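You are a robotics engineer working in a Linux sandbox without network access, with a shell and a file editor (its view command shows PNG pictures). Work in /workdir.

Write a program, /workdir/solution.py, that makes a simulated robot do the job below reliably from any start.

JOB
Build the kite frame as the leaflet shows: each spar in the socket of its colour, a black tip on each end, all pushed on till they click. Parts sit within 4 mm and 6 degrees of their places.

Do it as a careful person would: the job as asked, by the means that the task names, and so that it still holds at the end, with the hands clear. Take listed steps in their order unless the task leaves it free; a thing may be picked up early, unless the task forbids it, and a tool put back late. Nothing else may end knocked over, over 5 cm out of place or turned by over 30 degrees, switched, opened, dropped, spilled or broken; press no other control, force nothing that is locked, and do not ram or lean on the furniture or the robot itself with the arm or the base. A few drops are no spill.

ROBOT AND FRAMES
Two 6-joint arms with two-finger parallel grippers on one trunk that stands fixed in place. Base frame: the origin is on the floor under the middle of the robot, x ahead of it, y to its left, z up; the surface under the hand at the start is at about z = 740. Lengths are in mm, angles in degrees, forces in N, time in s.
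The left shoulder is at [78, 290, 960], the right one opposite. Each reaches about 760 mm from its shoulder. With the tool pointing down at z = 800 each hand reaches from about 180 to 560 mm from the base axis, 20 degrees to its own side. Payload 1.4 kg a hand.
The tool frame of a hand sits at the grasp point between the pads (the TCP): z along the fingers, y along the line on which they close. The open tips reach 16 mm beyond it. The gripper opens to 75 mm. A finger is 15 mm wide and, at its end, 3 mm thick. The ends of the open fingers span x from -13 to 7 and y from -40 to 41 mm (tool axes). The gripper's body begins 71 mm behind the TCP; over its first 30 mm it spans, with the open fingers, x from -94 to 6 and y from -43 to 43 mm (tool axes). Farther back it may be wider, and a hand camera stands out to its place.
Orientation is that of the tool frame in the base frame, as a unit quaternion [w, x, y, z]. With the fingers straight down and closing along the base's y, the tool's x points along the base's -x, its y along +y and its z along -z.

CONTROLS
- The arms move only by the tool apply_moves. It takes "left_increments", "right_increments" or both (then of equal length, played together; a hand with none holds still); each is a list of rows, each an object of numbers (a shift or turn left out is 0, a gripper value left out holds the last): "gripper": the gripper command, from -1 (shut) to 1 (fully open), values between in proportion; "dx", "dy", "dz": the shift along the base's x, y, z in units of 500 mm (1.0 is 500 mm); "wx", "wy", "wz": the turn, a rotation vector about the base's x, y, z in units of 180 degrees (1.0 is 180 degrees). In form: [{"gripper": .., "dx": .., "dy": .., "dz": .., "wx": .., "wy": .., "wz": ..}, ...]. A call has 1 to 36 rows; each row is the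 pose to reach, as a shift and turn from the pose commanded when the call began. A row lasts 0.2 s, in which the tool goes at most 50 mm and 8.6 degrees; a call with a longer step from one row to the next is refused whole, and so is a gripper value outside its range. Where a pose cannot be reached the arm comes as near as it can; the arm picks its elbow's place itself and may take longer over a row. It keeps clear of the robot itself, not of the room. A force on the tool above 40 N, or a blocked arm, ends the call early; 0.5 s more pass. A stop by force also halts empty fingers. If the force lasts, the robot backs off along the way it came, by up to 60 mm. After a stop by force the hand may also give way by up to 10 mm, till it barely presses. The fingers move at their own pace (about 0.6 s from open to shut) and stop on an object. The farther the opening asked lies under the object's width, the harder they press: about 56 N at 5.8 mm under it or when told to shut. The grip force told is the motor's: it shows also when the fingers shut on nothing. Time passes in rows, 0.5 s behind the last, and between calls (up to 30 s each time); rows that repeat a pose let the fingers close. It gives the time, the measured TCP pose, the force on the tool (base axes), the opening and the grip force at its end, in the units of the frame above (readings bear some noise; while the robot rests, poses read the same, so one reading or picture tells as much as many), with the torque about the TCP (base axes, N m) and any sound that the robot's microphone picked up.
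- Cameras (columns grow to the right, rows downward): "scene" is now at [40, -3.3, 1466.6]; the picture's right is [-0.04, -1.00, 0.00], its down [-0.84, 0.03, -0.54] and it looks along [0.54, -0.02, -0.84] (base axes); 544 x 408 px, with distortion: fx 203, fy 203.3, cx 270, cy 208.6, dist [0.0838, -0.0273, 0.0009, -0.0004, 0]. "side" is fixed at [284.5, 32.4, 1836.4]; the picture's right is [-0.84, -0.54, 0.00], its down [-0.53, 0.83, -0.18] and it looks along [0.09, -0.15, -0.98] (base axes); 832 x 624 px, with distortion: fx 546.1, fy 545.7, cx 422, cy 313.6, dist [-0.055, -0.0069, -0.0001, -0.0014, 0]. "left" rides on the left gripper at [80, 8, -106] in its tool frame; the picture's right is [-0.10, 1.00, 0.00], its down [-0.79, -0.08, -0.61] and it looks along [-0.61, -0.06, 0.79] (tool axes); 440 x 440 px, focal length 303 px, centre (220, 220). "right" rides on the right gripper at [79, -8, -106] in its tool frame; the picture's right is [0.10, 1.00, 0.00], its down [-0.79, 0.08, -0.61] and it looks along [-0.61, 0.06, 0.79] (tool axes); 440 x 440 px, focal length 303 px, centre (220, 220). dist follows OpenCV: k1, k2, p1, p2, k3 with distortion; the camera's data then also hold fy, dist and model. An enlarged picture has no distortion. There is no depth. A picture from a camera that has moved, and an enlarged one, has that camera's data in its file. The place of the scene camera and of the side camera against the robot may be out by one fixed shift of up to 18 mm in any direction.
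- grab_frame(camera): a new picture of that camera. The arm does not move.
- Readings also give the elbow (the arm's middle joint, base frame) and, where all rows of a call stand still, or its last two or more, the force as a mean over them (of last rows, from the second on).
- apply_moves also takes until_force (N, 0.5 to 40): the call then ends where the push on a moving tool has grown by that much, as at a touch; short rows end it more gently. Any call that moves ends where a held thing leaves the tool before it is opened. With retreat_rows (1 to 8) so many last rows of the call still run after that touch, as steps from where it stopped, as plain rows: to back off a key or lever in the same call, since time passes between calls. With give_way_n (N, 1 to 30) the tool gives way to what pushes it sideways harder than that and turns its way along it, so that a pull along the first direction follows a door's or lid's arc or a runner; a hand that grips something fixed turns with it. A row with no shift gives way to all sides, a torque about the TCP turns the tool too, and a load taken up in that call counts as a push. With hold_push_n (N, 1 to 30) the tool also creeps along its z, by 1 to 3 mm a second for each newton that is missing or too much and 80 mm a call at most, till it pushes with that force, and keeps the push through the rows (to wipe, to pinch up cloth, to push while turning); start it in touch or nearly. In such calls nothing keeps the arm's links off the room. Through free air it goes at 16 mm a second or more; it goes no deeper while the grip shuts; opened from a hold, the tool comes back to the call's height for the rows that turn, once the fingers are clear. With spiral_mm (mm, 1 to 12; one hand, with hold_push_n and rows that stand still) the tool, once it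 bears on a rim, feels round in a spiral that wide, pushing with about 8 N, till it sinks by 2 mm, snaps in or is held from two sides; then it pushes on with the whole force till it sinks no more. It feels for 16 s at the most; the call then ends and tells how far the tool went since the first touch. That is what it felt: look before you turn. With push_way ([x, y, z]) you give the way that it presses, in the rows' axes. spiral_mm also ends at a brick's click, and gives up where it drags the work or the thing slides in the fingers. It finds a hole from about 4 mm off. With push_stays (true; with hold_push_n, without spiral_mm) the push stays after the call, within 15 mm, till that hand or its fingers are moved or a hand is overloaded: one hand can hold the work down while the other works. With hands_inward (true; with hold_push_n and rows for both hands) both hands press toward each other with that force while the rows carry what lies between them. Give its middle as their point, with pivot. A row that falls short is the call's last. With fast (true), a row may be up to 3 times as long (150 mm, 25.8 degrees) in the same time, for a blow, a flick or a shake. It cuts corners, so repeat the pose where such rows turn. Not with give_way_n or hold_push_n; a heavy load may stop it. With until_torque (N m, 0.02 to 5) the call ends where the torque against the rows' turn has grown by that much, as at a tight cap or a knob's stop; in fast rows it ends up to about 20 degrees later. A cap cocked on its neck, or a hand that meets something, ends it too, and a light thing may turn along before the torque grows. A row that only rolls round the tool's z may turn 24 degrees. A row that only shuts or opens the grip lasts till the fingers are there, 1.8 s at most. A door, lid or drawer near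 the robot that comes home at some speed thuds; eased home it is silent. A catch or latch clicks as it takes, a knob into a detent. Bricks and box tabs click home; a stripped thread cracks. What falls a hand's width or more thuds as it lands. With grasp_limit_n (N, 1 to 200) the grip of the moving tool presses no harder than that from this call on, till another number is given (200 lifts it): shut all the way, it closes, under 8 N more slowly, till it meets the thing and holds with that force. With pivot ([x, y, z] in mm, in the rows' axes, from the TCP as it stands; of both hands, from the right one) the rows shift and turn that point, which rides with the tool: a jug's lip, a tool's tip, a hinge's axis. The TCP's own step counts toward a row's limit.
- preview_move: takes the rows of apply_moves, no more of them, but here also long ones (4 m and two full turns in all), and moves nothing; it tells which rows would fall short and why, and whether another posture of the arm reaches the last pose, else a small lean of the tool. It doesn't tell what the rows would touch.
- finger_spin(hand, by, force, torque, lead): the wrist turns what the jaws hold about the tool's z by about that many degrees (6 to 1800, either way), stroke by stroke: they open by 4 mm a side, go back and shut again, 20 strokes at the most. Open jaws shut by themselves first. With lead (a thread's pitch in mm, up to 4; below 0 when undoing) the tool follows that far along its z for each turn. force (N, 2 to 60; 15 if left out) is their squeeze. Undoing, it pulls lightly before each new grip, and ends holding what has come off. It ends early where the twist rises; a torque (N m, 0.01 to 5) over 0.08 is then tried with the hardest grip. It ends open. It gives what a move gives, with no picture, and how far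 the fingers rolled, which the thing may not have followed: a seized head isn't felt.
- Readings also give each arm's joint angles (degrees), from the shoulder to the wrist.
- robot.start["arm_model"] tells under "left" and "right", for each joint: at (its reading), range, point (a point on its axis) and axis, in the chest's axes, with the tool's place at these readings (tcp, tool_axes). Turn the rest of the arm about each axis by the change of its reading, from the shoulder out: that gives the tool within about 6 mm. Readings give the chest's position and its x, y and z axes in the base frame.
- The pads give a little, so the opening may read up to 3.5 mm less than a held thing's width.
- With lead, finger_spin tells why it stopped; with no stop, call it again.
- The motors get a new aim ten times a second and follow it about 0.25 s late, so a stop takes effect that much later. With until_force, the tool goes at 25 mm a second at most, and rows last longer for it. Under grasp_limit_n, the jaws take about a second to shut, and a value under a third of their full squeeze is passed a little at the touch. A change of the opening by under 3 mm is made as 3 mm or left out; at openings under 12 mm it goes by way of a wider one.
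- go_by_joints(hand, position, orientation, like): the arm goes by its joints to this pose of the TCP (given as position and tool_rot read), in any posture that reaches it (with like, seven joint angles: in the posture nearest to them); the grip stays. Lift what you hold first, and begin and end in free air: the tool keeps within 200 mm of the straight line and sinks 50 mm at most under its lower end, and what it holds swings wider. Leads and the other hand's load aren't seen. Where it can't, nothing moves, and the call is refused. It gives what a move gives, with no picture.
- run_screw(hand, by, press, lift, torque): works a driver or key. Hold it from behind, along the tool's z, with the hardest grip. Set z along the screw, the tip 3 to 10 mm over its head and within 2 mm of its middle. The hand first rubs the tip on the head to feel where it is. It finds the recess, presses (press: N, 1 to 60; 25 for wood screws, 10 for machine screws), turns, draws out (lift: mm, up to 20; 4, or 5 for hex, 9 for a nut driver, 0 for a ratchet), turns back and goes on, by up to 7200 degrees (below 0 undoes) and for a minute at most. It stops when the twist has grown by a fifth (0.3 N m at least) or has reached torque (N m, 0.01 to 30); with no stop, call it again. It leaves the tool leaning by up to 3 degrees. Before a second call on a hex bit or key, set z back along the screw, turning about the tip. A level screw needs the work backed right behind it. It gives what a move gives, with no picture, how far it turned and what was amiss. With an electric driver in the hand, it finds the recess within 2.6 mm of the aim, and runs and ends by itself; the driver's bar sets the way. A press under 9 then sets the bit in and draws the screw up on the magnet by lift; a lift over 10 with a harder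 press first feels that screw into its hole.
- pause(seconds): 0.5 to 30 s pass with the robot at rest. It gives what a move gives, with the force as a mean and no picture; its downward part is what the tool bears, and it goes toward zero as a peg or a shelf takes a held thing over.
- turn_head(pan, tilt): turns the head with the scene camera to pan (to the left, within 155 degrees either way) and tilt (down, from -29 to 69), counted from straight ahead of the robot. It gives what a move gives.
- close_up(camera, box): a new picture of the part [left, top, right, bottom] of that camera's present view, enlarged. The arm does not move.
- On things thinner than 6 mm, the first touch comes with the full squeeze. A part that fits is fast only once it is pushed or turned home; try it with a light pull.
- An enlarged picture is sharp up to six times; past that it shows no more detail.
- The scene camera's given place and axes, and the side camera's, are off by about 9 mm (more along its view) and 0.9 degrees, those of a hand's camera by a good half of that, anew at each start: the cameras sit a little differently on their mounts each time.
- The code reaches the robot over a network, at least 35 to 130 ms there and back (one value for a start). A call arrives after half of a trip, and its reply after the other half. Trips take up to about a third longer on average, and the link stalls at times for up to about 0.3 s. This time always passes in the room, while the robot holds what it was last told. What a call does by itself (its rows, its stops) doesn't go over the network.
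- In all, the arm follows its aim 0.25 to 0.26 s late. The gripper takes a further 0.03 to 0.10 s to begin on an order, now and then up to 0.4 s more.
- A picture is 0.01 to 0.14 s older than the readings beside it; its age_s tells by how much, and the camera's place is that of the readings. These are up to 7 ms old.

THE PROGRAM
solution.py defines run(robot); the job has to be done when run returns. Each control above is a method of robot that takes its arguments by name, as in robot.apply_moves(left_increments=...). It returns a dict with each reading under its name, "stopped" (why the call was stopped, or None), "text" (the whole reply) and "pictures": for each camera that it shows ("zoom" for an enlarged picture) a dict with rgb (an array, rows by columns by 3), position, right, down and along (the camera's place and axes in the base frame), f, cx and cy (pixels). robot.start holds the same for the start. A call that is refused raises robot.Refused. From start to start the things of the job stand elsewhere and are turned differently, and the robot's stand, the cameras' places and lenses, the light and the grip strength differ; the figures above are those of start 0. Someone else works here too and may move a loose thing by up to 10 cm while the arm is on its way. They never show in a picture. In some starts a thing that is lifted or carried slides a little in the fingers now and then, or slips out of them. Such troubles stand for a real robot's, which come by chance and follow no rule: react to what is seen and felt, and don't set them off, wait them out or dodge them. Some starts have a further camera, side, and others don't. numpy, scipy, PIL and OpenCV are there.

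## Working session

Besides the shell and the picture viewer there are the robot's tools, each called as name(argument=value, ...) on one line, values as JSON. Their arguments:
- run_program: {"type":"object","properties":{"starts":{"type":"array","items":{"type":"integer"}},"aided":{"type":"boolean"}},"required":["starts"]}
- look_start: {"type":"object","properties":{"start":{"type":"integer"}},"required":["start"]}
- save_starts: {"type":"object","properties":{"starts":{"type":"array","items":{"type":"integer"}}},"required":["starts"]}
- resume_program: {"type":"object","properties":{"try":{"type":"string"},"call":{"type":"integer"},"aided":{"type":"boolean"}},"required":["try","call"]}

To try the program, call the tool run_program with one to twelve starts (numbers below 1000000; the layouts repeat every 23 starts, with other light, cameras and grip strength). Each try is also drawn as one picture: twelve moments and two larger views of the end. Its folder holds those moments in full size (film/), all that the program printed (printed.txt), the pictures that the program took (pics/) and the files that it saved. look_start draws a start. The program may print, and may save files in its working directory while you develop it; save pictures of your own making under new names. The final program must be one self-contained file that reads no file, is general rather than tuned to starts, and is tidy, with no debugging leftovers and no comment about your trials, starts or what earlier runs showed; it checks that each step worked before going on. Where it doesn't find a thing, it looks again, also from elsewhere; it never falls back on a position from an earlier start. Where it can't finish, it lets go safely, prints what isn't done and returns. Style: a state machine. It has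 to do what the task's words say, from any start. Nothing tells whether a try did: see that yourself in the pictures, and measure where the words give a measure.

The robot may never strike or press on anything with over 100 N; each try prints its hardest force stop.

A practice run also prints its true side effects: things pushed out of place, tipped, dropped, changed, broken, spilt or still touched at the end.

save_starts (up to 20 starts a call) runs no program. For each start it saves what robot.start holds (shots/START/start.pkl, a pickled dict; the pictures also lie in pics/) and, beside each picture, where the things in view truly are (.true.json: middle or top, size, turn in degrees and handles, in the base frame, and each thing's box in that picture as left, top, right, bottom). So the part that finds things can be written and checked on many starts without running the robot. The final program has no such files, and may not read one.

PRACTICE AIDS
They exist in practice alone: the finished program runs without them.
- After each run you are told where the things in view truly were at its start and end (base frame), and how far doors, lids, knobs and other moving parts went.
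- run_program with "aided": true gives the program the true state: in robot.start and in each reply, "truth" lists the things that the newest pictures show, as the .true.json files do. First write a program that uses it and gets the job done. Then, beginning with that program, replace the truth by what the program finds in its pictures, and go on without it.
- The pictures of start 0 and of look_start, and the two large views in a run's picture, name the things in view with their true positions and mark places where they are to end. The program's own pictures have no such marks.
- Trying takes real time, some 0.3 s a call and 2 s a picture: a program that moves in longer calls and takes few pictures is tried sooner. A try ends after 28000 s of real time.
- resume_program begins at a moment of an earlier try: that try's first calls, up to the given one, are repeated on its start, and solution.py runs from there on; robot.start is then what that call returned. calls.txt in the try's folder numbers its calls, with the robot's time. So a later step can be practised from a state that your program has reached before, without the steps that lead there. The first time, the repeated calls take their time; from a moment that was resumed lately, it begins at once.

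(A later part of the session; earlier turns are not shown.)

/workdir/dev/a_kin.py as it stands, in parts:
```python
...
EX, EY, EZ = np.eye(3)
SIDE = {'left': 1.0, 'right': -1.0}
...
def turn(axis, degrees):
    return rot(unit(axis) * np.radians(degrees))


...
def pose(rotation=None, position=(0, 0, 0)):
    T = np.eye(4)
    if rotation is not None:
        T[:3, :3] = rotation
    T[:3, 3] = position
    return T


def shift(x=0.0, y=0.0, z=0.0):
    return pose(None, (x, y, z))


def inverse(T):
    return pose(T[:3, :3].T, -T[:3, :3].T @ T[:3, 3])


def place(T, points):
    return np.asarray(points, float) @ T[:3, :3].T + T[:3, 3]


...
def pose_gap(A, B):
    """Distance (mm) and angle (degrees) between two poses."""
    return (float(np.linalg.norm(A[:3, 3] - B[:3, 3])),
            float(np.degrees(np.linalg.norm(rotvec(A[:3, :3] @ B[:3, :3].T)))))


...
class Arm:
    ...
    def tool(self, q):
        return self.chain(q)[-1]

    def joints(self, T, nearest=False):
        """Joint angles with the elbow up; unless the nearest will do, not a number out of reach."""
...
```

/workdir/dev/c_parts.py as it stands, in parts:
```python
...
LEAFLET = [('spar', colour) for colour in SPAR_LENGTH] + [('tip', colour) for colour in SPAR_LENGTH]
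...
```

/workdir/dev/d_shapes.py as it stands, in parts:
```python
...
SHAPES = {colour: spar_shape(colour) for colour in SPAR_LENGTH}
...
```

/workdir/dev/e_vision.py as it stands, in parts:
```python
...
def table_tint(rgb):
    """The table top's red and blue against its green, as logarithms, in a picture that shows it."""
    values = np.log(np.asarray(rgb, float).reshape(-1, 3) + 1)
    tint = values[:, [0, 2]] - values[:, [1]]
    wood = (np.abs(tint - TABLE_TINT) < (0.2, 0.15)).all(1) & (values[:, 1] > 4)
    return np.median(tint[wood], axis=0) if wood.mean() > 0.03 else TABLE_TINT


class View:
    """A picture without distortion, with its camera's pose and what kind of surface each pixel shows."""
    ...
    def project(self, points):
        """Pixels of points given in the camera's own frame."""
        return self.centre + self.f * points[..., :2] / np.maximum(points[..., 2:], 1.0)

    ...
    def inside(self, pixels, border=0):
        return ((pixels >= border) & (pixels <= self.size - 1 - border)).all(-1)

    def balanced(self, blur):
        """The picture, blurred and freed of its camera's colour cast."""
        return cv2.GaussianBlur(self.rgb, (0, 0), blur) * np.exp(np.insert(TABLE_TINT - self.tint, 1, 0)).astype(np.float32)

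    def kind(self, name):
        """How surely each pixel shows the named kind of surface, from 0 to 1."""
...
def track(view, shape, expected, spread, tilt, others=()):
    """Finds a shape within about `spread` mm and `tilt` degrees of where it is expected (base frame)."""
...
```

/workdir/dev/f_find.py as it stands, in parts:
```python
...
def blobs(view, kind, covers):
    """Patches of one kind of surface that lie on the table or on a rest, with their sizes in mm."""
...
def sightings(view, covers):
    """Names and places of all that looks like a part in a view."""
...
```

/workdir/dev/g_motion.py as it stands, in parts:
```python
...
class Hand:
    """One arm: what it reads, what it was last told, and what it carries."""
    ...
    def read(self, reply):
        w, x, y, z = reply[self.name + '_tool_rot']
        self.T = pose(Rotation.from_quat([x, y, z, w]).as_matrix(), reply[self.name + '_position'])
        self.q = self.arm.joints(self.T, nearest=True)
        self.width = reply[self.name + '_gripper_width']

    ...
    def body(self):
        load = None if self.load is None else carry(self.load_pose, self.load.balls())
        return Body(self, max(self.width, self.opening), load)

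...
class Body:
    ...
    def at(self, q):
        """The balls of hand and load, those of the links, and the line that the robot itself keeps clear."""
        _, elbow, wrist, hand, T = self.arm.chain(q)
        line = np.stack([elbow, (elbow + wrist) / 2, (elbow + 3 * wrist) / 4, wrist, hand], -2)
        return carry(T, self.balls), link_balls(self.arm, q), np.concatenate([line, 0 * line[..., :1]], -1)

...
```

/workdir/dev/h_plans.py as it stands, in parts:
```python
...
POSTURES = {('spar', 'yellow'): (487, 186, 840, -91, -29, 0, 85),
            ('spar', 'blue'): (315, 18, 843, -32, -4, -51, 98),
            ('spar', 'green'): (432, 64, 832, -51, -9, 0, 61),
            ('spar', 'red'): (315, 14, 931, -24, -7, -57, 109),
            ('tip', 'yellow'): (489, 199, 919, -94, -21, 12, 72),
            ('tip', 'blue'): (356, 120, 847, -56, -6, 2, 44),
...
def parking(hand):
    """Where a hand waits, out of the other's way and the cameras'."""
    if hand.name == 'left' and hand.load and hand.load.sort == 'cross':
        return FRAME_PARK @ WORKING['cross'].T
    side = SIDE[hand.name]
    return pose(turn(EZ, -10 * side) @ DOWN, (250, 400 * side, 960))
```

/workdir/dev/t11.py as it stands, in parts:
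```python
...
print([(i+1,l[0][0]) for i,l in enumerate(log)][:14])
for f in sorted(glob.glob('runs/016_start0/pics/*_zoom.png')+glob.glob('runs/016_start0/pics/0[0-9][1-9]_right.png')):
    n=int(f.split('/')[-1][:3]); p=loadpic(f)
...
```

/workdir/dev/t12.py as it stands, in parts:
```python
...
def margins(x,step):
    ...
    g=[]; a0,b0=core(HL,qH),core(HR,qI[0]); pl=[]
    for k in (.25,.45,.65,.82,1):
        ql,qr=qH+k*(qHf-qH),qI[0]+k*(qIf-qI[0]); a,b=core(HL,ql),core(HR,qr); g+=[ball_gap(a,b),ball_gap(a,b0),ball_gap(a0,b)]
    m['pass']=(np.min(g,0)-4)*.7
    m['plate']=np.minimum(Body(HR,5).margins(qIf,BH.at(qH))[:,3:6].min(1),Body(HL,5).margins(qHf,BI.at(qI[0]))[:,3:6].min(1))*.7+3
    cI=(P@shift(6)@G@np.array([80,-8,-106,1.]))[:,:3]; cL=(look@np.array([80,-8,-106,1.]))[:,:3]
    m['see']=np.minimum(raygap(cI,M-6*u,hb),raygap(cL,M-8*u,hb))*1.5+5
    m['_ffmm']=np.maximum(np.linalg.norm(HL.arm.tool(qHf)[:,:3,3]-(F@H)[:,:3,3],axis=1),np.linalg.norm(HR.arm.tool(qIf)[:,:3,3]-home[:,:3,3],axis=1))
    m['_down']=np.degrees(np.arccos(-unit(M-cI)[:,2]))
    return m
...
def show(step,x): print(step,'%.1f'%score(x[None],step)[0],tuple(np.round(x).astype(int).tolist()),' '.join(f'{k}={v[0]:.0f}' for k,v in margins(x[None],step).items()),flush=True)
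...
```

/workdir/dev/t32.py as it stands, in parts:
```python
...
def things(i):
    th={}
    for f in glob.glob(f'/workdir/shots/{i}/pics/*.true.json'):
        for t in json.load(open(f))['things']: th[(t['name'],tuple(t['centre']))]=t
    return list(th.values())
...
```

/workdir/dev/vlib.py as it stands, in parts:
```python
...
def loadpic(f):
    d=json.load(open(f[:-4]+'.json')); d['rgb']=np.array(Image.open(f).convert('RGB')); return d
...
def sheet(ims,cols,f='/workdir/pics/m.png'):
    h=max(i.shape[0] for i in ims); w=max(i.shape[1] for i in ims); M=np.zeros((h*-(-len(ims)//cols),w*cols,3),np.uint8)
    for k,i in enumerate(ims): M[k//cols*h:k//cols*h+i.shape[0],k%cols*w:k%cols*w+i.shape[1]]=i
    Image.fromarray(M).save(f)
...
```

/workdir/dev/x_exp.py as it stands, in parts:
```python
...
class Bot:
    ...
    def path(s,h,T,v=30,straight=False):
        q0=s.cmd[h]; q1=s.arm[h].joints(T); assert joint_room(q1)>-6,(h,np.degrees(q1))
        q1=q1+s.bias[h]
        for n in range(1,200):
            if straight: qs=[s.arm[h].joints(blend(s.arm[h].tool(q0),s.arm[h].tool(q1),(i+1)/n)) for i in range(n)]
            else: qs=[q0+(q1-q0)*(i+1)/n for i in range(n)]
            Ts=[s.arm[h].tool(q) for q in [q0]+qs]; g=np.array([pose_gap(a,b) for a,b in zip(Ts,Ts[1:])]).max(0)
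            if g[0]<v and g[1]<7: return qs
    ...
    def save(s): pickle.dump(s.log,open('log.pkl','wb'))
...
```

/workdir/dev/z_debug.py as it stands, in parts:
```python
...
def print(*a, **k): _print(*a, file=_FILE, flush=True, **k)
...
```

```bash
cd /workdir/dev; ls /workdir/shots | head -3; cd /workdir; python3 - <<'E'
__name__='x'
exec(open('/workdir/dev/t12.py').read())
for s in LEAFLET: show(s,np.array(POSTURES[s],float))
import re
for run in ('029_start104','029_start107','029_start109','029_start110','028_start0','028_start3','028_start14'):
    D=pickle.load(open(f'/workdir/runs/{run}/tracks.pkl','rb')); ms=[m for m in D['moves'] if m['state']=='press' and len(m['rows']['left'])>11]
    m=ms[-1]; print(run,len(m['rows']['left']),[(h,np.degrees(m['rows'][h][8]-m['before'][h][0]).round(0), round(pose_gap(HL.arm.tool(m['rows'][h][8]),HL.arm.tool(m['before'][h][0]))[0])) for h in m['rows']], np.degrees(m['before']['left'][1]).round(0))
for m in ms: print([(h,np.degrees(m['rows'][h][8]-m['before'][h][0]).round(0), round(pose_gap(HL.arm.tool(m['rows'][h][8]),HL.arm.tool(m['before'][h][0]))[0])) for h in m['rows']])
E
```

```text
0
1
10
('spar', 'yellow') 11.6 (487, 186, 840, -91, -29, 0, 85) jH=28 jI=29 jF=32 look=34 hands=24 frame=49 room=35 wrist=64 pass=28 plate=31 see=41 _ffmm=144 _down=88
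('spar', 'blue') 13.4 (315, 18, 843, -32, -4, -51, 98) jH=33 jI=38 jF=35 look=34 hands=22 frame=49 room=33 wrist=53 pass=30 plate=45 see=43 _ffmm=127 _down=50
('spar', 'green') 10.5 (432, 64, 832, -51, -9, 0, 61) jH=33 jI=35 jF=43 look=35 hands=19 frame=37 room=30 wrist=42 pass=26 plate=38 see=32 _ffmm=198 _down=65
('spar', 'red') 6.6 (315, 14, 931, -24, -7, -57, 109) jH=28 jI=35 jF=31 look=30 hands=19 frame=30 room=29 wrist=62 pass=36 plate=37 see=41 _ffmm=158 _down=56
('tip', 'yellow') 8.8 (489, 199, 919, -94, -21, 12, 72) jH=25 jI=26 jF=32 look=46 hands=66 frame=31 room=25 wrist=71 pass=41 plate=40 see=178 _ffmm=136 _down=94
('tip', 'blue') 19.6 (356, 120, 847, -56, -6, 2, 44) jH=34 jI=39 jF=47 look=38 hands=73 frame=31 room=33 wrist=44 pass=37 plate=57 see=203 _ffmm=198 _down=54
('tip', 'green') 20.2 (346, 145, 852, -40, -5, -1, 53) jH=35 jI=40 jF=42 look=43 hands=80 frame=31 room=36 wrist=61 pass=40 plate=52 see=202 _ffmm=195 _down=59
('tip', 'red') 15.6 (355, -100, 909, -36, -18, -35, 87) jH=36 jI=36 jF=36 look=41 hands=76 frame=31 room=35 wrist=64 pass=37 plate=43 see=199 _ffmm=225 _down=65
029_start104 18 [('left', array([  2.,  -3.,  -6., -34.,  -5.,   6.]), 214), ('right', array([  6.,   2.,   5.,  22., -13.,  -0.]), 127)] [-47.  29.  84.  44.  31.  79.]
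029_start107 18 [('left', array([  2.,  -3.,  -6., -34.,  -5.,   6.]), 215), ('right', array([ 5.,  2.,  5., 22., -9., -0.]), 118)] [-47.  29.  83.  46.  29.  78.]
029_start109 18 [('left', array([  2.,  -3.,  -6., -35.,  -6.,   6.]), 218), ('right', array([  5.,   2.,   5.,  23., -11.,  -0.]), 121)] [-48.  28.  83.  46.  28.  78.]
029_start110 20 [('left', array([  2.,  -3.,  -6., -33.,  -6.,   6.]), 212), ('right', array([  5.,   2.,   5.,  22., -12.,  -0.]), 124)] [-48.  28.  84.  44.  29.  78.]
028_start0 16 [('left', array([  2.,  -2.,  -4., -23.,  -4.,   4.]), 145), ('right', array([ 4.,  1.,  3., 15., -9., -0.]), 91)] [-46.  28.  85.  43.  31.  78.]
028_start3 16 [('left', array([  2.,  -2.,  -4., -23.,  -3.,   4.]), 145), ('right', array([ 4.,  1.,  3., 16., -8.,  0.]), 89)] [-47.  28.  84.  45.  31.  79.]
028_start14 18 [('left', array([  2.,  -3.,  -6., -33.,  -5.,   6.]), 200), ('right', array([ 5.,  2.,  5., 22., -9.,  0.]), 113)] [-46.  27.  84.  47.  32.  79.]
[('left', array([-4., -2., -1.,  1., 17., -0.]), 87), ('right', array([  4.,   3.,   0.,   5., -14.,   0.]), 100)]
[('left', array([  1.,  -2.,  -4., -17.,   4.,  -0.]), 78), ('right', array([  5.,   1.,   2.,  10., -12.,   0.]), 85)]
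[('left', array([ -2.,  -2.,  -4., -21.,   8.,  -4.]), 127), ('right', array([  6.,   1.,   2.,   7., -14.,   0.]), 101)]
[('left', array([  2.,  -1.,  -4., -20.,  -2.,   4.]), 103), ('right', array([  4.,   1.,   3.,  11., -12.,   0.]), 81)]
[('left', array([-5., -1., -1.,  0., 18.,  0.]), 88), ('right', array([  4.,   2.,  -0.,   5., -15.,   0.]), 95)]
[('left', array([ -2.,  -2.,  -4., -23.,   7.,  -0.]), 127), ('right', array([  5.,   1.,   2.,   8., -14.,   0.]), 98)]
[('left', array([ -1.,  -1.,  -4., -23.,   6.,  -4.]), 128), ('right', array([  6.,   1.,   2.,   9., -14.,   0.]), 106)]
[('left', array([ -1.,  -2.,  -6., -31.,   9.,  -6.]), 178), ('right', array([  8.,   2.,   3.,  12., -19.,   0.]), 144)]
[('left', array([  2.,  -2.,  -4., -24.,  -4.,   4.]), 143), ('right', array([ 3.,  1.,  3., 16., -7.,  0.]), 84)]
[('left', array([  2.,  -3.,  -6., -33.,  -5.,   6.]), 200), ('right', array([ 5.,  2.,  5., 22., -9.,  0.]), 113)]
```

```bash
cd /workdir; export OMP_NUM_THREADS=1 OPENBLAS_NUM_THREADS=1; python3 - <<'E'
s=open('dev/t12.py').read()
s=s.replace("    m['_down']=","    m['ff']=(215-m['_ffmm'])*.5\n    m['_down']=")
open('dev/t12.py','w').write(s)
E
(timeout 900 python3 dev/t12.py tip:red tip:blue tip:green > /tmp/post.txt 2>&1 &) ; cd dev; for s in 103 106 112 107; do echo "== $s"; grep -E 'loose|inspect|^    at|pick|plan:|survey|laid' ../runs/029_start$s/log.txt | cut -c1-250 | head -42; done
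```

```text
== 103
[0 t=0] survey   
    loose [('tip', [477, -431]), ('tip', [515, -455]), ('green', [476, -261]), ('tip', [566, -175]), ('blue', [441, -189]), ('red', [485, -157]), ('cross', [488, 270]), ('tip', [492, 376]), ('tip', [534, 361]), ('tip', [309, 599]), ('tip', [505, 276]
[29 t=19] survey   
    loose [('tip', [477, -430]), ('tip', [515, -455]), ('green', [476, -261]), ('tip', [568, -174]), ('blue', [441, -189]), ('red', [485, -157]), ('cross', [488, 270]), ('tip', [492, 376]), ('tip', [534, 361]), ('tip', [309, 600]), ('tip', [505, 276]
[54 t=32] survey   
    loose [('tip', [477, -430]), ('tip', [515, -455]), ('green', [476, -261]), ('blue', [441, -189]), ('red', [485, -157]), ('cross', [488, 270]), ('tip', [492, 376]), ('tip', [534, 361]), ('tip', [309, 600]), ('tip', [507, 277])]
    loose [('tip', [477, -430]), ('tip', [515, -455]), ('green', [476, -261]), ('blue', [441, -189]), ('red', [485, -157]), ('cross', [488, 270]), ('tip', [492, 376]), ('tip', [534, 361]), ('tip', [309, 600]), ('tip', [507, 277])]
[98 t=74] inspect cross [487.5 269.9 755. ] 
    at [508.  301.8 749.3] axis [9.2 4.  0.3] support 0.94
[101 t=77] inspect tip [492.2 376.2 755. ] 
    at [509.6 404.5 760.4] axis [3.  9.5 0.3] support 0.92
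[104 t=86] pick tip [509.6 404.5 760.4] left
    laid tip [291.3  13.5 747. ] [ 8.7 -5.   0. ]
[119 t=119] inspect tip [533.9 360.9 755. ] 
    at [555.5 400.2 760.7] axis [3.2 9.5 0.2] support 0.95
[122 t=125] pick tip [555.5 400.2 760.7] left
    laid tip [ 269.2 -150.8  747. ] [7.1 7.1 0. ]
[137 t=161] inspect tip [309.  600.3 755. ] 
    at [303.6 611.7 767.6] axis [10.   0.7  0.6] support 0.49
plan: no hand can take the tip
[140 t=166] survey   
    loose [('cross', [508, 302]), ('tip', [291, 13]), ('tip', [269, -151]), ('tip', [477, -430]), ('tip', [515, -455]), ('green', [476, -261]), ('tip', [568, -176]), ('blue', [441, -189]), ('red', [485, -157]), ('tip', [309, 600]), ('tip', [507, 277]
    loose [('cross', [508, 302]), ('tip', [291, 13]), ('tip', [269, -151]), ('tip', [477, -430]), ('tip', [515, -455]), ('green', [476, -261]), ('tip', [568, -176]), ('blue', [441, -189]), ('red', [485, -157]), ('tip', [309, 600]), ('tip', [507, 277]
[181 t=204] inspect tip [309.  600.2 755. ] 
inspect: the tip is not where it was seen
[184 t=207] survey   
    loose [('cross', [508, 302]), ('tip', [291, 13]), ('tip', [269, -151]), ('tip', [477, -430]), ('tip', [515, -455]), ('green', [476, -261]), ('tip', [566, -175]), ('blue', [441, -189]), ('red', [485, -157]), ('tip', [308, 599]), ('tip', [507, 277]
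    loose [('cross', [508, 302]), ('tip', [291, 13]), ('tip', [269, -151]), ('tip', [477, -430]), ('tip', [515, -455]), ('green', [476, -261]), ('tip', [566, -175]), ('blue', [441, -189]), ('red', [485, -157]), ('tip', [308, 599]), ('tip', [507, 277]
[225 t=244] inspect tip [308.5 598.7 755. ] 
inspect: the tip is not where it was seen
== 106
[0 t=0] survey   
    loose [('cross', [479, 399]), ('tip', [694, 394]), ('tip', [652, 409]), ('red', [519, 19]), ('tip', [484, 399]), ('tip', [510, -30]), ('blue', [469, 2]), ('tip', [565, -285]), ('yellow', [506, -50]), ('green', [479, -76]), ('tip', [519, -276])]
    loose [('cross', [479, 399]), ('tip', [694, 394]), ('tip', [652, 409]), ('red', [519, 19]), ('tip', [484, 399]), ('tip', [510, -30]), ('blue', [469, 2]), ('tip', [565, -285]), ('yellow', [506, -50]), ('green', [479, -76]), ('tip', [519, -276])]
[20 t=20] inspect cross [479.3 399.5 755. ] 
    at [464.2 400.5 750.4] axis [-9.8  1.9  0.2] support 0.88
[23 t=22] inspect tip [693.7 394.2 755. ] 
    at [678.7 397.1 755.5] axis [3.6 9.3 0.2] support 0.85
[26 t=29] pick tip [678.7 397.1 755.5] left
    laid tip [ 293. -240.  747.] [10.  0.  0.]
[41 t=64] inspect tip [651.7 409.  755. ] 
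    at [635.3 410.9 757.1] axis [3.6 9.3 0.1] support 0.86
[44 t=69] pick tip [635.3 410.9 757.1] left
    laid tip [333.5 -48.7 747. ] [-5.   8.7  0. ]
[59 t=104] inspect red [519.5  18.5 755. ] 
    at [504.8  20.7 757.4] axis [ 9.4 -3.4 -0.8] support 0.79
[63 t=112] pick red [504.8  20.7 757.4] left
    laid red [ 343.4 -153.5  744.8] [ 8.7 -5.   0. ]
[81 t=153] inspect tip [483.6 399.  755. ] 
    at [463.8 398.1 764.3] axis [ 9.8 -1.9 -1. ] support 0.54
[84 t=157] pick tip [463.8 398.1 764.3] left
pick: the tip does not lie as expected
[87 t=170] inspect tip [463.8 398.1 764.3] 
    at [469.1 398.4 757. ] axis [-1.3 -9.9 -0.4] support 0.47
[90 t=175] pick tip [469.1 398.4 757. ] left
pick: the tip does not lie as expected
[93 t=186] inspect tip [469.1 398.4 757. ] 
    at [463.5 396.5 764.2] axis [ 9.7 -2.2 -0.3] support 0.58
[96 t=188] pick tip [463.5 396.5 764.2] left
pick: the tip does not lie as expected
[99 t=201] inspect tip [463.5 396.5 764.2] 
    at [462.9 396.9 767.7] axis [ 9.8 -2.1 -0. ] support 0.50
[102 t=205] pick tip [462.9 396.9 767.7] left
pick: the tip does not lie as expected
[107 t=222] inspect tip [422.8 391.  790.1] 
inspect: the tip is not where it was seen
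== 112
[0 t=0] survey   
    loose [('cross', [529, 476]), ('tip', [523, 451]), ('tip', [678, 312]), ('tip', [635, 304]), ('blue', [405, -128]), ('red', [447, -98]), ('yellow', [454, -168]), ('green', [435, -200]), ('tip', [530, -99]), ('tip', [525, -126]), ('tip', [674, -29
    loose [('cross', [529, 476]), ('tip', [523, 451]), ('tip', [678, 312]), ('tip', [635, 304]), ('blue', [405, -128]), ('red', [447, -98]), ('yellow', [454, -168]), ('green', [435, -200]), ('tip', [530, -99]), ('tip', [525, -126]), ('tip', [674, -29
[23 t=21] inspect cross [529.  475.8 755. ] 
    at [507.8 467.5 746.7] axis [  0.2 -10.    0.1] support 0.92
[26 t=23] inspect tip [523.  450.5 755. ] 
    at [614.8 274.4 739.2] axis [-2.2 -9.7  1.3] support 0.68
[29 t=29] pick tip [614.8 274.4 739.2] left
    laid tip [291.3  73.5 747. ] [ 8.7 -5.   0. ]
[44 t=63] inspect tip [678. 312. 755.] 
    at [657.2 308.9 746.1] axis [-1.4  9.9  0.1] support 0.80
[47 t=66] pick tip [657.2 308.9 746.1] left
    laid tip [ 253. -300.  747.] [10.  0.  0.]
[62 t=101] inspect tip [634.8 303.8 755. ] 
inspect: the tip is not where it was seen
[65 t=106] pick cross [507.8 467.5 746.7] left
[73 t=126] inspect yellow [ 453.7 -168.3  755. ] 
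    at [ 430.2 -177.   761.5] axis [ 9.8 -2.1  0.6] support 0.90
[77 t=133] pick yellow [ 430.2 -177.   761.5] right
    laid yellow [ 373.5 -323.4  744.8] [ 5.  -8.7  0. ]
[92 t=168] pick yellow [ 373.5 -323.4  744.8] right
[134 t=252] inspect blue [ 405.  -127.6  755. ] 
    at [ 381.1 -141.5  758.3] axis [ 9.8 -2.2  0.4] support 0.89
[138 t=258] pick blue [ 381.1 -141.5  758.3] right
    laid blue [ 307.  -380.   744.8] [10.  0.  0.]
[153 t=292] pick blue [ 307.  -380.   744.8] right
[180 t=346] inspect green [ 435.3 -200.2  755. ] 
    at [ 410.9 -216.2  761.1] axis [ 9.8 -2.   0.2] support 0.86
[184 t=352] pick green [ 410.9 -216.2  761.1] right
    laid green [ 373.5 -323.4  744.8] [ 5.  -8.7  0. ]
[201 t=389] pick green [ 373.5 -323.4  744.8] right
[240 t=463] inspect red [446.8 -98.5 755. ] 
    at [ 422.7 -119.5  759.3] axis [ 9.8 -1.9  0.5] support 0.89
[244 t=468] pick red [ 422.7 -119.5  759.3] right
    laid red [ 373.5 -323.4  744.8] [ 5.  -8.7  0. ]
[261 t=506] pick red [ 373.5 -323.4  744.8] right
[288 t=562] pick tip [ 253. -300.  747.] right
[318 t=626] pick tip [291.3  73.5 747. ] right
[347 t=689] inspect tip [ 433.9 -150.7  755. ] 
inspect: the tip is not where it was seen
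[351 t=695] inspect tip [ 463.6 -216.1  755. ] 
inspect: the tip is not where it was seen
== 107
[0 t=0] survey   
    loose [('yellow', [351, -237]), ('blue', [293, -205]), ('green', [337, -272]), ('red', [321, -169]), ('blue', [310, -204]), ('tip', [109, -158]), ('tip', [416, -179]), ('tip', [416, -216]), ('tip', [579, -411]), ('tip', [621, -429]), ('cross', [5
    loose [('yellow', [351, -237]), ('blue', [293, -205]), ('green', [337, -272]), ('red', [321, -169]), ('blue', [310, -204]), ('tip', [109, -158]), ('tip', [416, -179]), ('tip', [416, -216]), ('tip', [579, -411]), ('tip', [621, -429]), ('cross', [5
[26 t=22] inspect cross [551.5 173.1 755. ] 
    at [552.6 193.9 746.4] axis [ 9.9  0.9 -0.5] support 0.90
[29 t=24] inspect tip [528.7 348.3 755. ] 
    at [531.9 362.5 757.7] axis [-1.1  9.9 -0.1] support 0.93
[32 t=32] pick tip [531.9 362.5 757.7] left
    laid tip [390.8   9.2 747. ] [-7.1  7.1  0. ]
[47 t=68] inspect tip [572.9 353.8 755. ] 
    at [580.4 369.3 756. ] axis [-1.3  9.9  0. ] support 0.88
[50 t=70] pick tip [580.4 369.3 756. ] left
    laid tip [271.3 153.5 747. ] [ 8.7 -5.   0. ]
[65 t=104] pick cross [552.6 193.9 746.4] left
    laid cross [380. 260. 754.] [5.  8.7 0. ]
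[80 t=135] pick cross [380. 260. 754.] left
[88 t=150] inspect yellow [ 350.7 -237.   755. ] 
    at [ 364.9 -218.   758.8] axis [10.   0.5 -0.4] support 0.85
[92 t=153] pick yellow [ 364.9 -218.   758.8] right
    laid yellow [ 307.  -420.   744.8] [10.  0.  0.]
[109 t=188] pick yellow [ 307.  -420.   744.8] right
[149 t=271] inspect blue [ 292.5 -205.3  755. ] 
    at [ 310.1 -188.1  757.4] axis [10.   0.5 -0.3] support 0.88
[153 t=275] inspect blue [ 309.5 -204.3  755. ] 
    at [ 310.6 -189.4  758.2] axis [10.   0.3  0.1] support 0.86
[156 t=279] pick blue [ 310.6 -189.4  758.2] right
    laid blue [ 287.  -420.   744.8] [10.  0.  0.]
[171 t=312] pick blue [ 287.  -420.   744.8] right
[198 t=367] inspect green [ 336.7 -272.1  755. ] 
    at [ 353.2 -258.6  758.1] axis [10.   0.5 -0.5] support 0.86
[202 t=371] pick green [ 353.2 -258.6  758.1] right
    laid green [ 307.  -420.   744.8] [10.  0.  0.]
[219 t=405] pick green [ 307.  -420.   744.8] right
[283 t=527] inspect red [ 320.9 -169.3  755. ] 
    at [ 345.6 -157.7  766.6] axis [ 9.9  0.5 -1.1] support 0.83
[287 t=531] pick red [ 345.6 -157.7  766.6] right
    laid red [ 307.  -420.   744.8] [10.  0.  0.]
[302 t=563] pick red [ 307.  -420.   744.8] right
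[329 t=620] pick tip [390.8   9.2 747. ] right
[408 t=789] pick tip [271.3 153.5 747. ] right
[437 t=853] inspect tip [ 109.1 -158.4  755. ] 
inspect: the tip is not where it was seen
```

save_starts(starts=[101,102,103,104,105,106,107,108,109,110,111,112])

```text
shots/101: start.pkl, pics/000_scene.true.json, pics/000_right.true.json, pics/000_left.true.json, pics/000_side.true.json
shots/102: start.pkl, pics/000_scene.true.json, pics/000_right.true.json, pics/000_left.true.json, pics/000_side.true.json
shots/103: start.pkl, pics/000_scene.true.json, pics/000_right.true.json, pics/000_left.true.json, pics/000_side.true.json
shots/104: start.pkl, pics/000_scene.true.json, pics/000_right.true.json, pics/000_left.true.json, pics/000_side.true.json
shots/105: start.pkl, pics/000_scene.true.json, pics/000_right.true.json, pics/000_left.true.json, pics/000_side.true.json
shots/106: start.pkl, pics/000_scene.true.json, pics/000_right.true.json, pics/000_left.true.json, pics/000_side.true.json
shots/107: start.pkl, pics/000_scene.true.json, pics/000_right.true.json, pics/000_left.true.json, pics/000_side.true.json
shots/108: start.pkl, pics/000_scene.true.json, pics/000_right.true.json, pics/000_left.true.json, pics/000_side.true.json
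shots/109: start.pkl, pics/000_scene.true.json, pics/000_right.true.json, pics/000_left.true.json, pics/000_side.true.json
shots/110: start.pkl, pics/000_scene.true.json, pics/000_right.true.json, pics/000_left.true.json, pics/000_side.true.json
shots/111: start.pkl, pics/000_scene.true.json, pics/000_right.true.json, pics/000_left.true.json, pics/000_side.true.json
shots/112: start.pkl, pics/000_scene.true.json, pics/000_right.true.json, pics/000_left.true.json, pics/000_side.true.json
```

```bash
cd /workdir; ls runs/029_start103 | head -30 | tr '\n' ' '; ls runs/029_start103/pics | head -40 | tr '\n' ' '; cat dev/t33.py; cat /tmp/post.txt
```

```text
calls.txt film film.png job_0_survey.pkl job_101_choose.pkl job_104_choose.pkl job_112_choose.pkl job_119_choose.pkl job_122_choose.pkl job_130_choose.pkl job_137_choose.pkl job_140_choose.pkl job_140_survey.pkl job_181_choose.pkl job_184_survey.pkl job_225_choose.pkl job_29_survey.pkl job_54_survey.pkl job_98_choose.pkl log.txt pics printed.txt solution.py start.pkl tracks.pkl 000_left.json 000_left.png 000_right.json 000_right.png 000_scene.json 000_scene.png 000_side.json 000_side.png 003_zoom.json 003_zoom.png 004_zoom.json 004_zoom.png 005_zoom.json 005_zoom.png 006_zoom.json 006_zoom.png 007_zoom.json 007_zoom.png 008_zoom.json 008_zoom.png 009_zoom.json 009_zoom.png 010_zoom.json 010_zoom.png 011_zoom.json 011_zoom.png 013_zoom.json 013_zoom.png 014_zoom.json 014_zoom.png 015_zoom.json 015_zoom.png 016_zoom.json 016_zoom.png 017_zoom.json 017_zoom.png 018_zoom.json 018_zoom.png 019_zoom.json 019_zoom.png exec(open('/workdir/dev/t32.py').read().split("if __name__")[0]); ims=[]
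for i in range(23):
    tm=TableMap()
    for c,v,cov in views(i): tm.update(c,v,cov)
    d=tm.distances(np.zeros((0,4))); L=np.array(list(tm.layers.values())); im=np.dstack([(L.min(0)<0)*200,(d>0)*(90+d.clip(0,100)),0*d]).astype(np.uint8)
    ims.append(cv2.resize(im[::-1,::-1],None,fx=1.3,fy=1.3))
sheet(ims,5)
('tip', 'red') -16.1 (355, -100, 909, -36, -18, -35, 87) jH=36 jI=36 jF=36 look=41 hands=76 frame=31 room=35 wrist=64 pass=37 plate=43 see=199 _ffmm=225 ff=-5 _down=65
('tip', 'red') 9.9 (300, 19, 1036, -21, -38, -3, 72) jH=32 jI=33 jF=36 look=43 hands=58 frame=31 room=36 wrist=44 pass=32 plate=41 see=176 _ffmm=147 ff=34 _down=87
('tip', 'red') 9.6 (301, 67, 1036, -45, -37, 17, 74) jH=32 jI=37 jF=39 look=43 hands=61 frame=31 room=38 wrist=61 pass=34 plate=57 see=179 _ffmm=144 ff=35 _down=104
('tip', 'blue') 1.6 (356, 120, 847, -56, -6, 2, 44) jH=34 jI=39 jF=47 look=38 hands=73 frame=31 room=33 wrist=44 pass=37 plate=57 see=203 _ffmm=198 ff=9 _down=54
('tip', 'blue') 16.6 (300, 208, 883, -48, -21, -17, 56) jH=31 jI=37 jF=46 look=38 hands=83 frame=31 room=35 wrist=56 pass=40 plate=72 see=215 _ffmm=152 ff=31 _down=57
('tip', 'blue') 16.5 (305, 209, 882, -49, -21, -16, 54) jH=31 jI=36 jF=45 look=38 hands=81 frame=31 room=34 wrist=54 pass=38 plate=73 see=213 _ffmm=152 ff=31 _down=56
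('tip', 'green') 2.6 (346, 145, 852, -40, -5, -1, 53) jH=35 jI=40 jF=42 look=43 hands=80 frame=31 room=36 wrist=61 pass=40 plate=52 see=202 _ffmm=195 ff=10 _down=59
('tip', 'green') 18.2 (329, 150, 897, -48, -20, -11, 48) jH=36 jI=36 jF=44 look=43 hands=75 frame=31 room=39 wrist=54 pass=40 plate=59 see=196 _ffmm=146 ff=34 _down=53
('tip', 'green') 18.2 (328, 143, 899, -47, -21, -12, 48) jH=37 jI=36 jF=45 look=43 hands=75 frame=31 room=38 wrist=53 pass=40 plate=58 see=196 _ffmm=146 ff=35 _down=54
```

```bash
cd /workdir; export OMP_NUM_THREADS=1 OPENBLAS_NUM_THREADS=1; sed -i "s/(215-m\['_ffmm'\])\*.5/(float(os.environ.get('FF',215))-m['_ffmm'])*.5/; s/-.06\*np.maximum(m\[\"_down\"\],50)/-float(os.environ.get('DN',.06))*np.maximum(m['_down'],50)/" dev/t12.py; (FF=225 DN=.3 timeout 900 python3 dev/t12.py tip:red tip:yellow > /tmp/post.txt 2>&1 &) ; cat dev/t32.py; python3 -c "
import json;d=json.load(open('shots/103/pics/000_scene.true.json'));print(json.dumps(d)[:900]); print([ (t.get('name')) for t in (d if isinstance(d,list) else d['things'])])"; head -20 runs/029_start103/calls.txt | cut -c1-150; cat runs/029_start103/pics/003_zoom.json
```

```text
exec(open('/workdir/dev/vlib.py').read())
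def things(i):
    th={}
    for f in glob.glob(f'/workdir/shots/{i}/pics/*.true.json'):
        for t in json.load(open(f))['things']: th[(t['name'],tuple(t['centre']))]=t
    return list(th.values())
def views(i):
    st=pickle.load(open(f'shots/{i}/start.pkl','rb')); hs=[Hand(n,st) for n in SIDE]
    cov=np.vstack([b for h in hs for b in h.body().at(h.q)[:2]])+[0,0,0,20]
    for c,p in st['pictures'].items():
        if c in SIDE: continue
        K=np.array([[p['f'],0,p['cx']],[0,p.get('fy',p['f']),p['cy']],[0,0,1]]); p=dict(p); t=table_tint(p['rgb']); p['rgb']=cv2.undistort(np.asarray(p['rgb']),K,np.array(p.get('dist',np.zeros(5)),float))
        yield c,View(p,t),cov
if __name__=='__main__':
  tm=TableMap(); P=tm.points; ims=[]
  for i in range(23):
    for c,v,cov in views(i):
        px=v.project(place(inverse(v.T),P)); seen=v.inside(px)&~hidden(v.T[:3,3],P,cov); L=sample(np.log(v.balanced(1.0)+2),px)
        hue=L[...,0]-2*L[...,1]+L[...,2]; li=L[...,1]; ok=seen&(abs(P[...,1])<470)&(P[...,0]>280)&(P[...,0]<700); h0,l0=np.median(hue[ok]),np.median(li[ok])
        if i%2==0: ims.append(cv2.resize((np.dstack([(hue-h0)/.3,(l0-li)/1.0,(l0-li)/1.0]).clip(0,1)*seen[...,None]*255).astype(np.uint8)[::-1,::-1],None,fx=1.3,fy=1.3))
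  sheet(ims,5)
{"time_s": 0.0, "things": [{"name": "centre cross", "centre": [502.0, 298.0, 757.0], "size": [64.0, 64.0, 34.0], "yaw": 21.0, "tilt": 0, "foot_top_z": [740.0, 774.0], "box": [330, 262, 358, 289]}, {"name": "yellow spar", "centre": [547.0, -195.0, 759.0], "size": [10.0, 10.0, 116.0], "yaw": -94.0, "tilt": 90, "foot_top_z": [753.0, 765.0], "box": [140, 195, 167, 235]}, {"name": "spar tip", "centre": [508.0, 403.0, 761.0], "size": [14.0, 14.0, 26.0], "yaw": -20.0, "tilt": 90, "foot_top_z": [753.0, 769.0], "box": [381, 289, 393, 300]}, {"name": "blue spar", "centre": [558.0, -162.0, 759.0], "size": [10.0, 10.0, 241.0], "yaw": -94.0, "tilt": 90, "foot_top_z": [753.0, 765.0], "box": [136, 184, 190, 266]}, {"name": "spar tip", "centre": [504.0, -389.0, 761.0], "size": [14.0, 14.0, 26.0], "yaw": -32.0, "tilt": 90, "foot_top_z": [753.0, 769.0], "box": [89, 166, 99, 177]}, {"name": "red spar", "ce
['centre cross', 'yellow spar', 'spar tip', 'blue spar', 'spar tip', 'red spar', 'spar tip', 'green spar', 'spar tip', 'tip board', 'tip board', 'spar rest']
1 2.0 s apply_moves
2 3.0 s apply_moves
3 3.1 s close_up
4 3.3 s close_up
5 3.5 s close_up
6 3.8 s close_up
7 3.9 s close_up
8 4.1 s close_up
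9 4.4 s close_up
10 4.7 s close_up
11 5.0 s close_up
12 5.2 s close_up
13 5.4 s close_up
14 5.7 s close_up
15 6.0 s close_up
16 6.2 s close_up
17 6.5 s close_up
18 6.7 s close_up
19 7.0 s close_up
20 7.4 s close_up
{"position": [765.5, 190.9, 1759.8], "right": [-0.3834, 0.9236, 0.0], "down": [0.8582, 0.3563, -0.3694], "along": [-0.3412, -0.1416, -0.9293], "f": 1380.2, "cx": 869.7, "cy": 472.5, "age_s": 0.03}
```

```bash
cd /workdir; export OMP_NUM_THREADS=1 OPENBLAS_NUM_THREADS=1; cat > dev/t37.py <<'E'
# survey tiles of recorded runs: true and false tip sightings
exec(open('/workdir/dev/t32.py').read().split("if __name__")[0])
def tiles(d):
    st=pickle.load(open(d+'/start.pkl','rb')); hs=[Hand(n,st) for n in SIDE]
    cov=np.vstack([b for h in hs for b in h.body().at(h.arm.joints(parking(h)))[:2]])
    for f in sorted(glob.glob(d+'/pics/*_zoom.png')):
        p=loadpic(f)
        if p['position'][2]<1300: break
        c=min((c for c in st['pictures'] if c not in SIDE),key=lambda c:np.linalg.norm(np.subtract(st['pictures'][c]['position'],p['position'])))
        if int(os.path.basename(f)[:3])>int(open(d+'/log.txt').read().split('] calibrate')[0].split('[')[-1].split()[0]): break
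        yield c,View(p,table_tint(st['pictures'][c]['rgb'])),cov
def runs(): return sorted(glob.glob('runs/028*')+glob.glob('runs/029*')+glob.glob('runs/030*'))
if __name__=='__main__':
  good,bad=[],[]
  for d in runs():
    n=int(d.split('start')[1]); tips=np.array([t['centre'] for t in things(n) if t['name']=='spar tip']); hit=set(); nb=0
    for c,v,cov in tiles(d):
        for name,spot in sightings(v,cov):
            if name!='tip': continue
            e=np.linalg.norm((tips-spot)[:,:2],axis=1); px=v.project(place(inverse(v.T),spot)); mm=np.linalg.norm(spot-v.T[:3,3])/v.f
            im=cv2.getRectSubPix((v.rgb/255)**.7*255,(int(80/mm),)*2,tuple(px.astype(float))); im=cv2.resize(im,(100,100),interpolation=cv2.INTER_CUBIC).clip(0,255).astype(np.uint8)
            cv2.putText(im,f'{n} {c[:2]} {e.min():.0f}',(1,10),0,.36,(255,255,255),1)
            (good if e.min()<52 else bad).append(im); nb+=e.min()>=52
    print(n,nb,end='; ')
  print(len(good),len(bad)); sheet(good[::3][:42]+[good[0]*0]*(-len(good[::3][:42])%14)+bad[:84],14)
E
python3 dev/t37.py
```

```text
0 1; 14 0; 3 0; 5 1; 101 4; 102 0; 103 6; 104 1; 105 2; 106 3; 107 5; 108 2; 109 0; 110 2; 111 1; 112 16; 156 44
```

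View /workdir/pics/m.png

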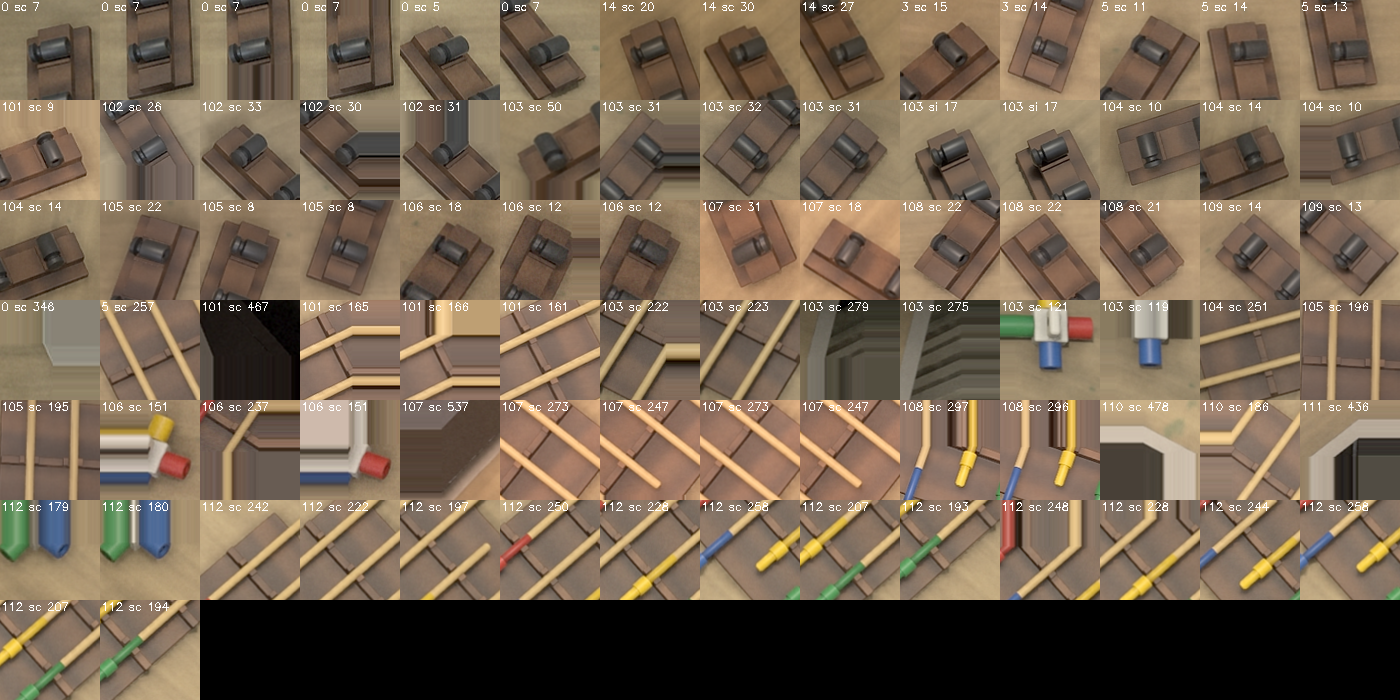

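```bash
cd /workdir; export OMP_NUM_THREADS=1 OPENBLAS_NUM_THREADS=1; cat > dev/t38.py <<'E'
exec(open('/workdir/dev/t37.py').read().split("\nif __name__")[0])
rows=[]
for d in runs():
    n=int(d.split('start')[1]); tips=np.array([t['centre'] for t in things(n) if t['name']=='spar tip'])
    for c,v,cov in tiles(d):
        mask=cv2.morphologyEx((v.kind('black')>.5).astype(np.uint8),cv2.MORPH_CLOSE,np.ones((3,3),np.uint8)); cnt,lab,stt,cen=cv2.connectedComponentsWithStats(mask)
        L=np.log(v.balanced(.9)+2)
        for name,spot in sightings(v,cov):
            if name!='tip': continue
            e=np.linalg.norm((tips-spot)[:,:2],axis=1).min(); px=v.project(place(inverse(v.T),spot)); l=np.linalg.norm(cen-px,axis=1)[1:].argmin()+1; mm=np.linalg.norm(spot-v.T[:3,3])/v.f
            p=lab==l; out=cv2.distanceTransform((~p).astype(np.uint8),cv2.DIST_L2,3)*mm; ring=(out>1)&(out<4)
            x,y,w,h=stt[l,:4]; border=min(x,y,v.size[0]-x-w,v.size[1]-y-h)<2
            a,b=np.median(L[p],0),np.median(L[ring],0)
            t0=time.time(); sup=max(track(v,SHAPES['tip'],pose(turn(EZ,yaw),spot)@shift(-13),10,25).support for yaw in range(0,360,45)) if not border else 0
            rows.append([n,e<52,border,b[1]-a[1],(b[0]-b[1])-(a[0]-a[1]),(b[0]-b[2])-(a[0]-a[2]),a[1],p.sum()*mm*mm,sup,time.time()-t0,1/mm])
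R=np.array(rows); np.save('/tmp/tips.npy',R)
for g in (1,0):
    A=R[(R[:,1]==g)&(R[:,2]==0)]; print(g,len(A),'of',(R[:,1]==g).sum()); print(np.percentile(A[:,3:],[0,5,50,95,100],axis=0))
E
python3 dev/t38.py; cat /tmp/post.txt
```

```text
1 135 of 156
[[ -0.     0.11   0.17   3.54 291.57   0.75   0.74   1.12]
 [  0.06   0.15   0.24   3.55 301.45   0.81   0.78   1.13]
 [  0.17   0.18   0.32   3.78 362.92   0.89   1.26   1.2 ]
 [  0.29   0.23   0.4    3.97 445.17   0.97   1.5    1.31]
 [  0.34   0.24   0.43   3.98 483.86   1.07   1.57   1.47]]
0 26 of 44
[[ -0.05  -0.08   0.05   4.02 101.95   0.2    0.74   1.23]
 [ -0.04   0.01   0.05   4.03 102.34   0.21   0.79   1.25]
 [  0.02   0.03   0.07   4.37 182.     0.3    1.06   1.27]
 [  0.09   0.06   0.22   4.47 274.03   0.34   1.39   1.29]
 [  0.14   0.08   0.38   4.47 277.32   0.43   1.42   1.32]]
('tip', 'red') -26.7 (355, -100, 909, -36, -18, -35, 87) jH=36 jI=36 jF=36 look=41 hands=76 frame=31 room=35 wrist=64 pass=37 plate=43 see=199 _ffmm=225 ff=-0 _down=65
('tip', 'red') -0.1 (300, 0, 935, -28, -5, -52, 96) jH=31 jI=30 jF=32 look=43 hands=89 frame=31 room=31 wrist=68 pass=45 plate=34 see=215 _ffmm=164 ff=30 _down=52
('tip', 'red') -0.1 (300, -1, 933, -29, -5, -51, 95) jH=31 jI=30 jF=32 look=43 hands=87 frame=31 room=31 wrist=66 pass=44 plate=34 see=213 _ffmm=166 ff=29 _down=52
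('tip', 'yellow') -13.7 (489, 199, 919, -94, -21, 12, 72) jH=25 jI=26 jF=32 look=46 hands=66 frame=31 room=25 wrist=71 pass=41 plate=40 see=178 _ffmm=136 ff=44 _down=94
('tip', 'yellow') -14.7 (471, 178, 943, -91, -24, 8, 71) jH=22 jI=23 jF=29 look=46 hands=66 frame=31 room=36 wrist=69 pass=43 plate=44 see=178 _ffmm=137 ff=44 _down=90
('tip', 'yellow') -7.7 (555, -91, 997, -84, 4, 92, -62) jH=27 jI=21 jF=33 look=46 hands=62 frame=31 room=28 wrist=52 pass=22 plate=52 see=164 _ffmm=161 ff=32 _down=35
```

```bash
cd /workdir; export OMP_NUM_THREADS=1 OPENBLAS_NUM_THREADS=1; cat > /tmp/a.py <<'E'
exec(open('/workdir/dev/t37.py').read().split("\nif __name__")[0])
d='runs/029_start103'; y=np.array([547,-195,759.])+turn(EZ,-4)@[-30,0,0]; ims=[]
for c,v,cov in tiles(d):
    px=v.project(place(inverse(v.T),y))
    if v.inside(px,20):
        im=cv2.getRectSubPix((v.rgb/255)**.7*255,(220,220),tuple(px.astype(float))); k=cv2.getRectSubPix(v.kind('yellow')*255,(220,220),tuple(px.astype(float)))
        ims+= [im.clip(0,255).astype(np.uint8),np.dstack([k]*3).astype(np.uint8)]; print(c,v.tint,[(b.spot.round(),round(b.thickness,1),round(b.length)) for b in blobs(v,'yellow',cov)])
import re
for run in ('029_start103','029_start108','029_start110'):
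    L=open(f'runs/{run}/log.txt').read(); C=open(f'runs/{run}/calls.txt').read().split('\n')
    for m in re.finditer(r'calibrate: the f.*\n\[(\d+)',L):
        n=int(m.group(1)); f=glob.glob(f'runs/{run}/pics/{n:03d}_*.png'); print(f); ims.append(cv2.resize(((loadpic(f[0])['rgb']/255)**.7*255).astype(np.uint8),(330,330)))
sheet(ims,4)
E
python3 /tmp/a.py; grep -A3 'inspect red' runs/029_start108/log.txt | cut -c1-150; grep loose runs/029_start108/log.txt | cut -c1-330
```

```text
scene [ 0.17 -0.35] [(array([ 493., -227.,  755.]), np.float64(11.6), 56)]
scene [ 0.17 -0.35] [(array([ 513., -228.,  755.]), np.float64(8.7), 19)]
side [ 0.17 -0.35] []
side [ 0.17 -0.35] []
[]
[82 t=157] inspect red [599.5  54.  755. ] 
    at [581.2  66.9 771.7] axis [ 9.3 -3.6 -0.2] support 0.80
[86 t=166] plan red [581.2  66.9 771.7] 
    grasp (array([ 5.7,  0. , -8.2]), 4.8) 1.1s
--
[102 t=204] inspect red [586.7  59.2 755. ] 
inspect: the red is not where it was seen
[106 t=210] recover   
[106 t=210] inspect tip [589.7   0.7 755. ] 
    loose [('cross', [473, 179]), ('tip', [689, 432]), ('tip', [653, 460]), ('yellow', [585, -15]), ('blue', [549, 38]), ('green', [559, -41]), ('red', [600, 54]), ('red', [587, 59]), ('tip', [590, 1]), ('tip', [517, -288]), ('tip', [479, -312])]
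    loose [('cross', [473, 179]), ('tip', [689, 432]), ('tip', [653, 460]), ('yellow', [585, -15]), ('blue', [549, 38]), ('green', [559, -41]), ('red', [600, 54]), ('red', [587, 59]), ('tip', [590, 1]), ('tip', [517, -288]), ('tip', [479, -312])]Traceback (most recent call last):
  File "/tmp/a.py", line 12, in <module>
    n=int(m.group(1)); f=glob.glob(f'runs/{run}/pics/{n:03d}_*.png'); print(f); ims.append(cv2.resize(((loadpic(f[0])['rgb']/255)**.7*255).astype(np.uint8),(330,330)))
                                                                                                                ~^^^
IndexError: list index out of range
```

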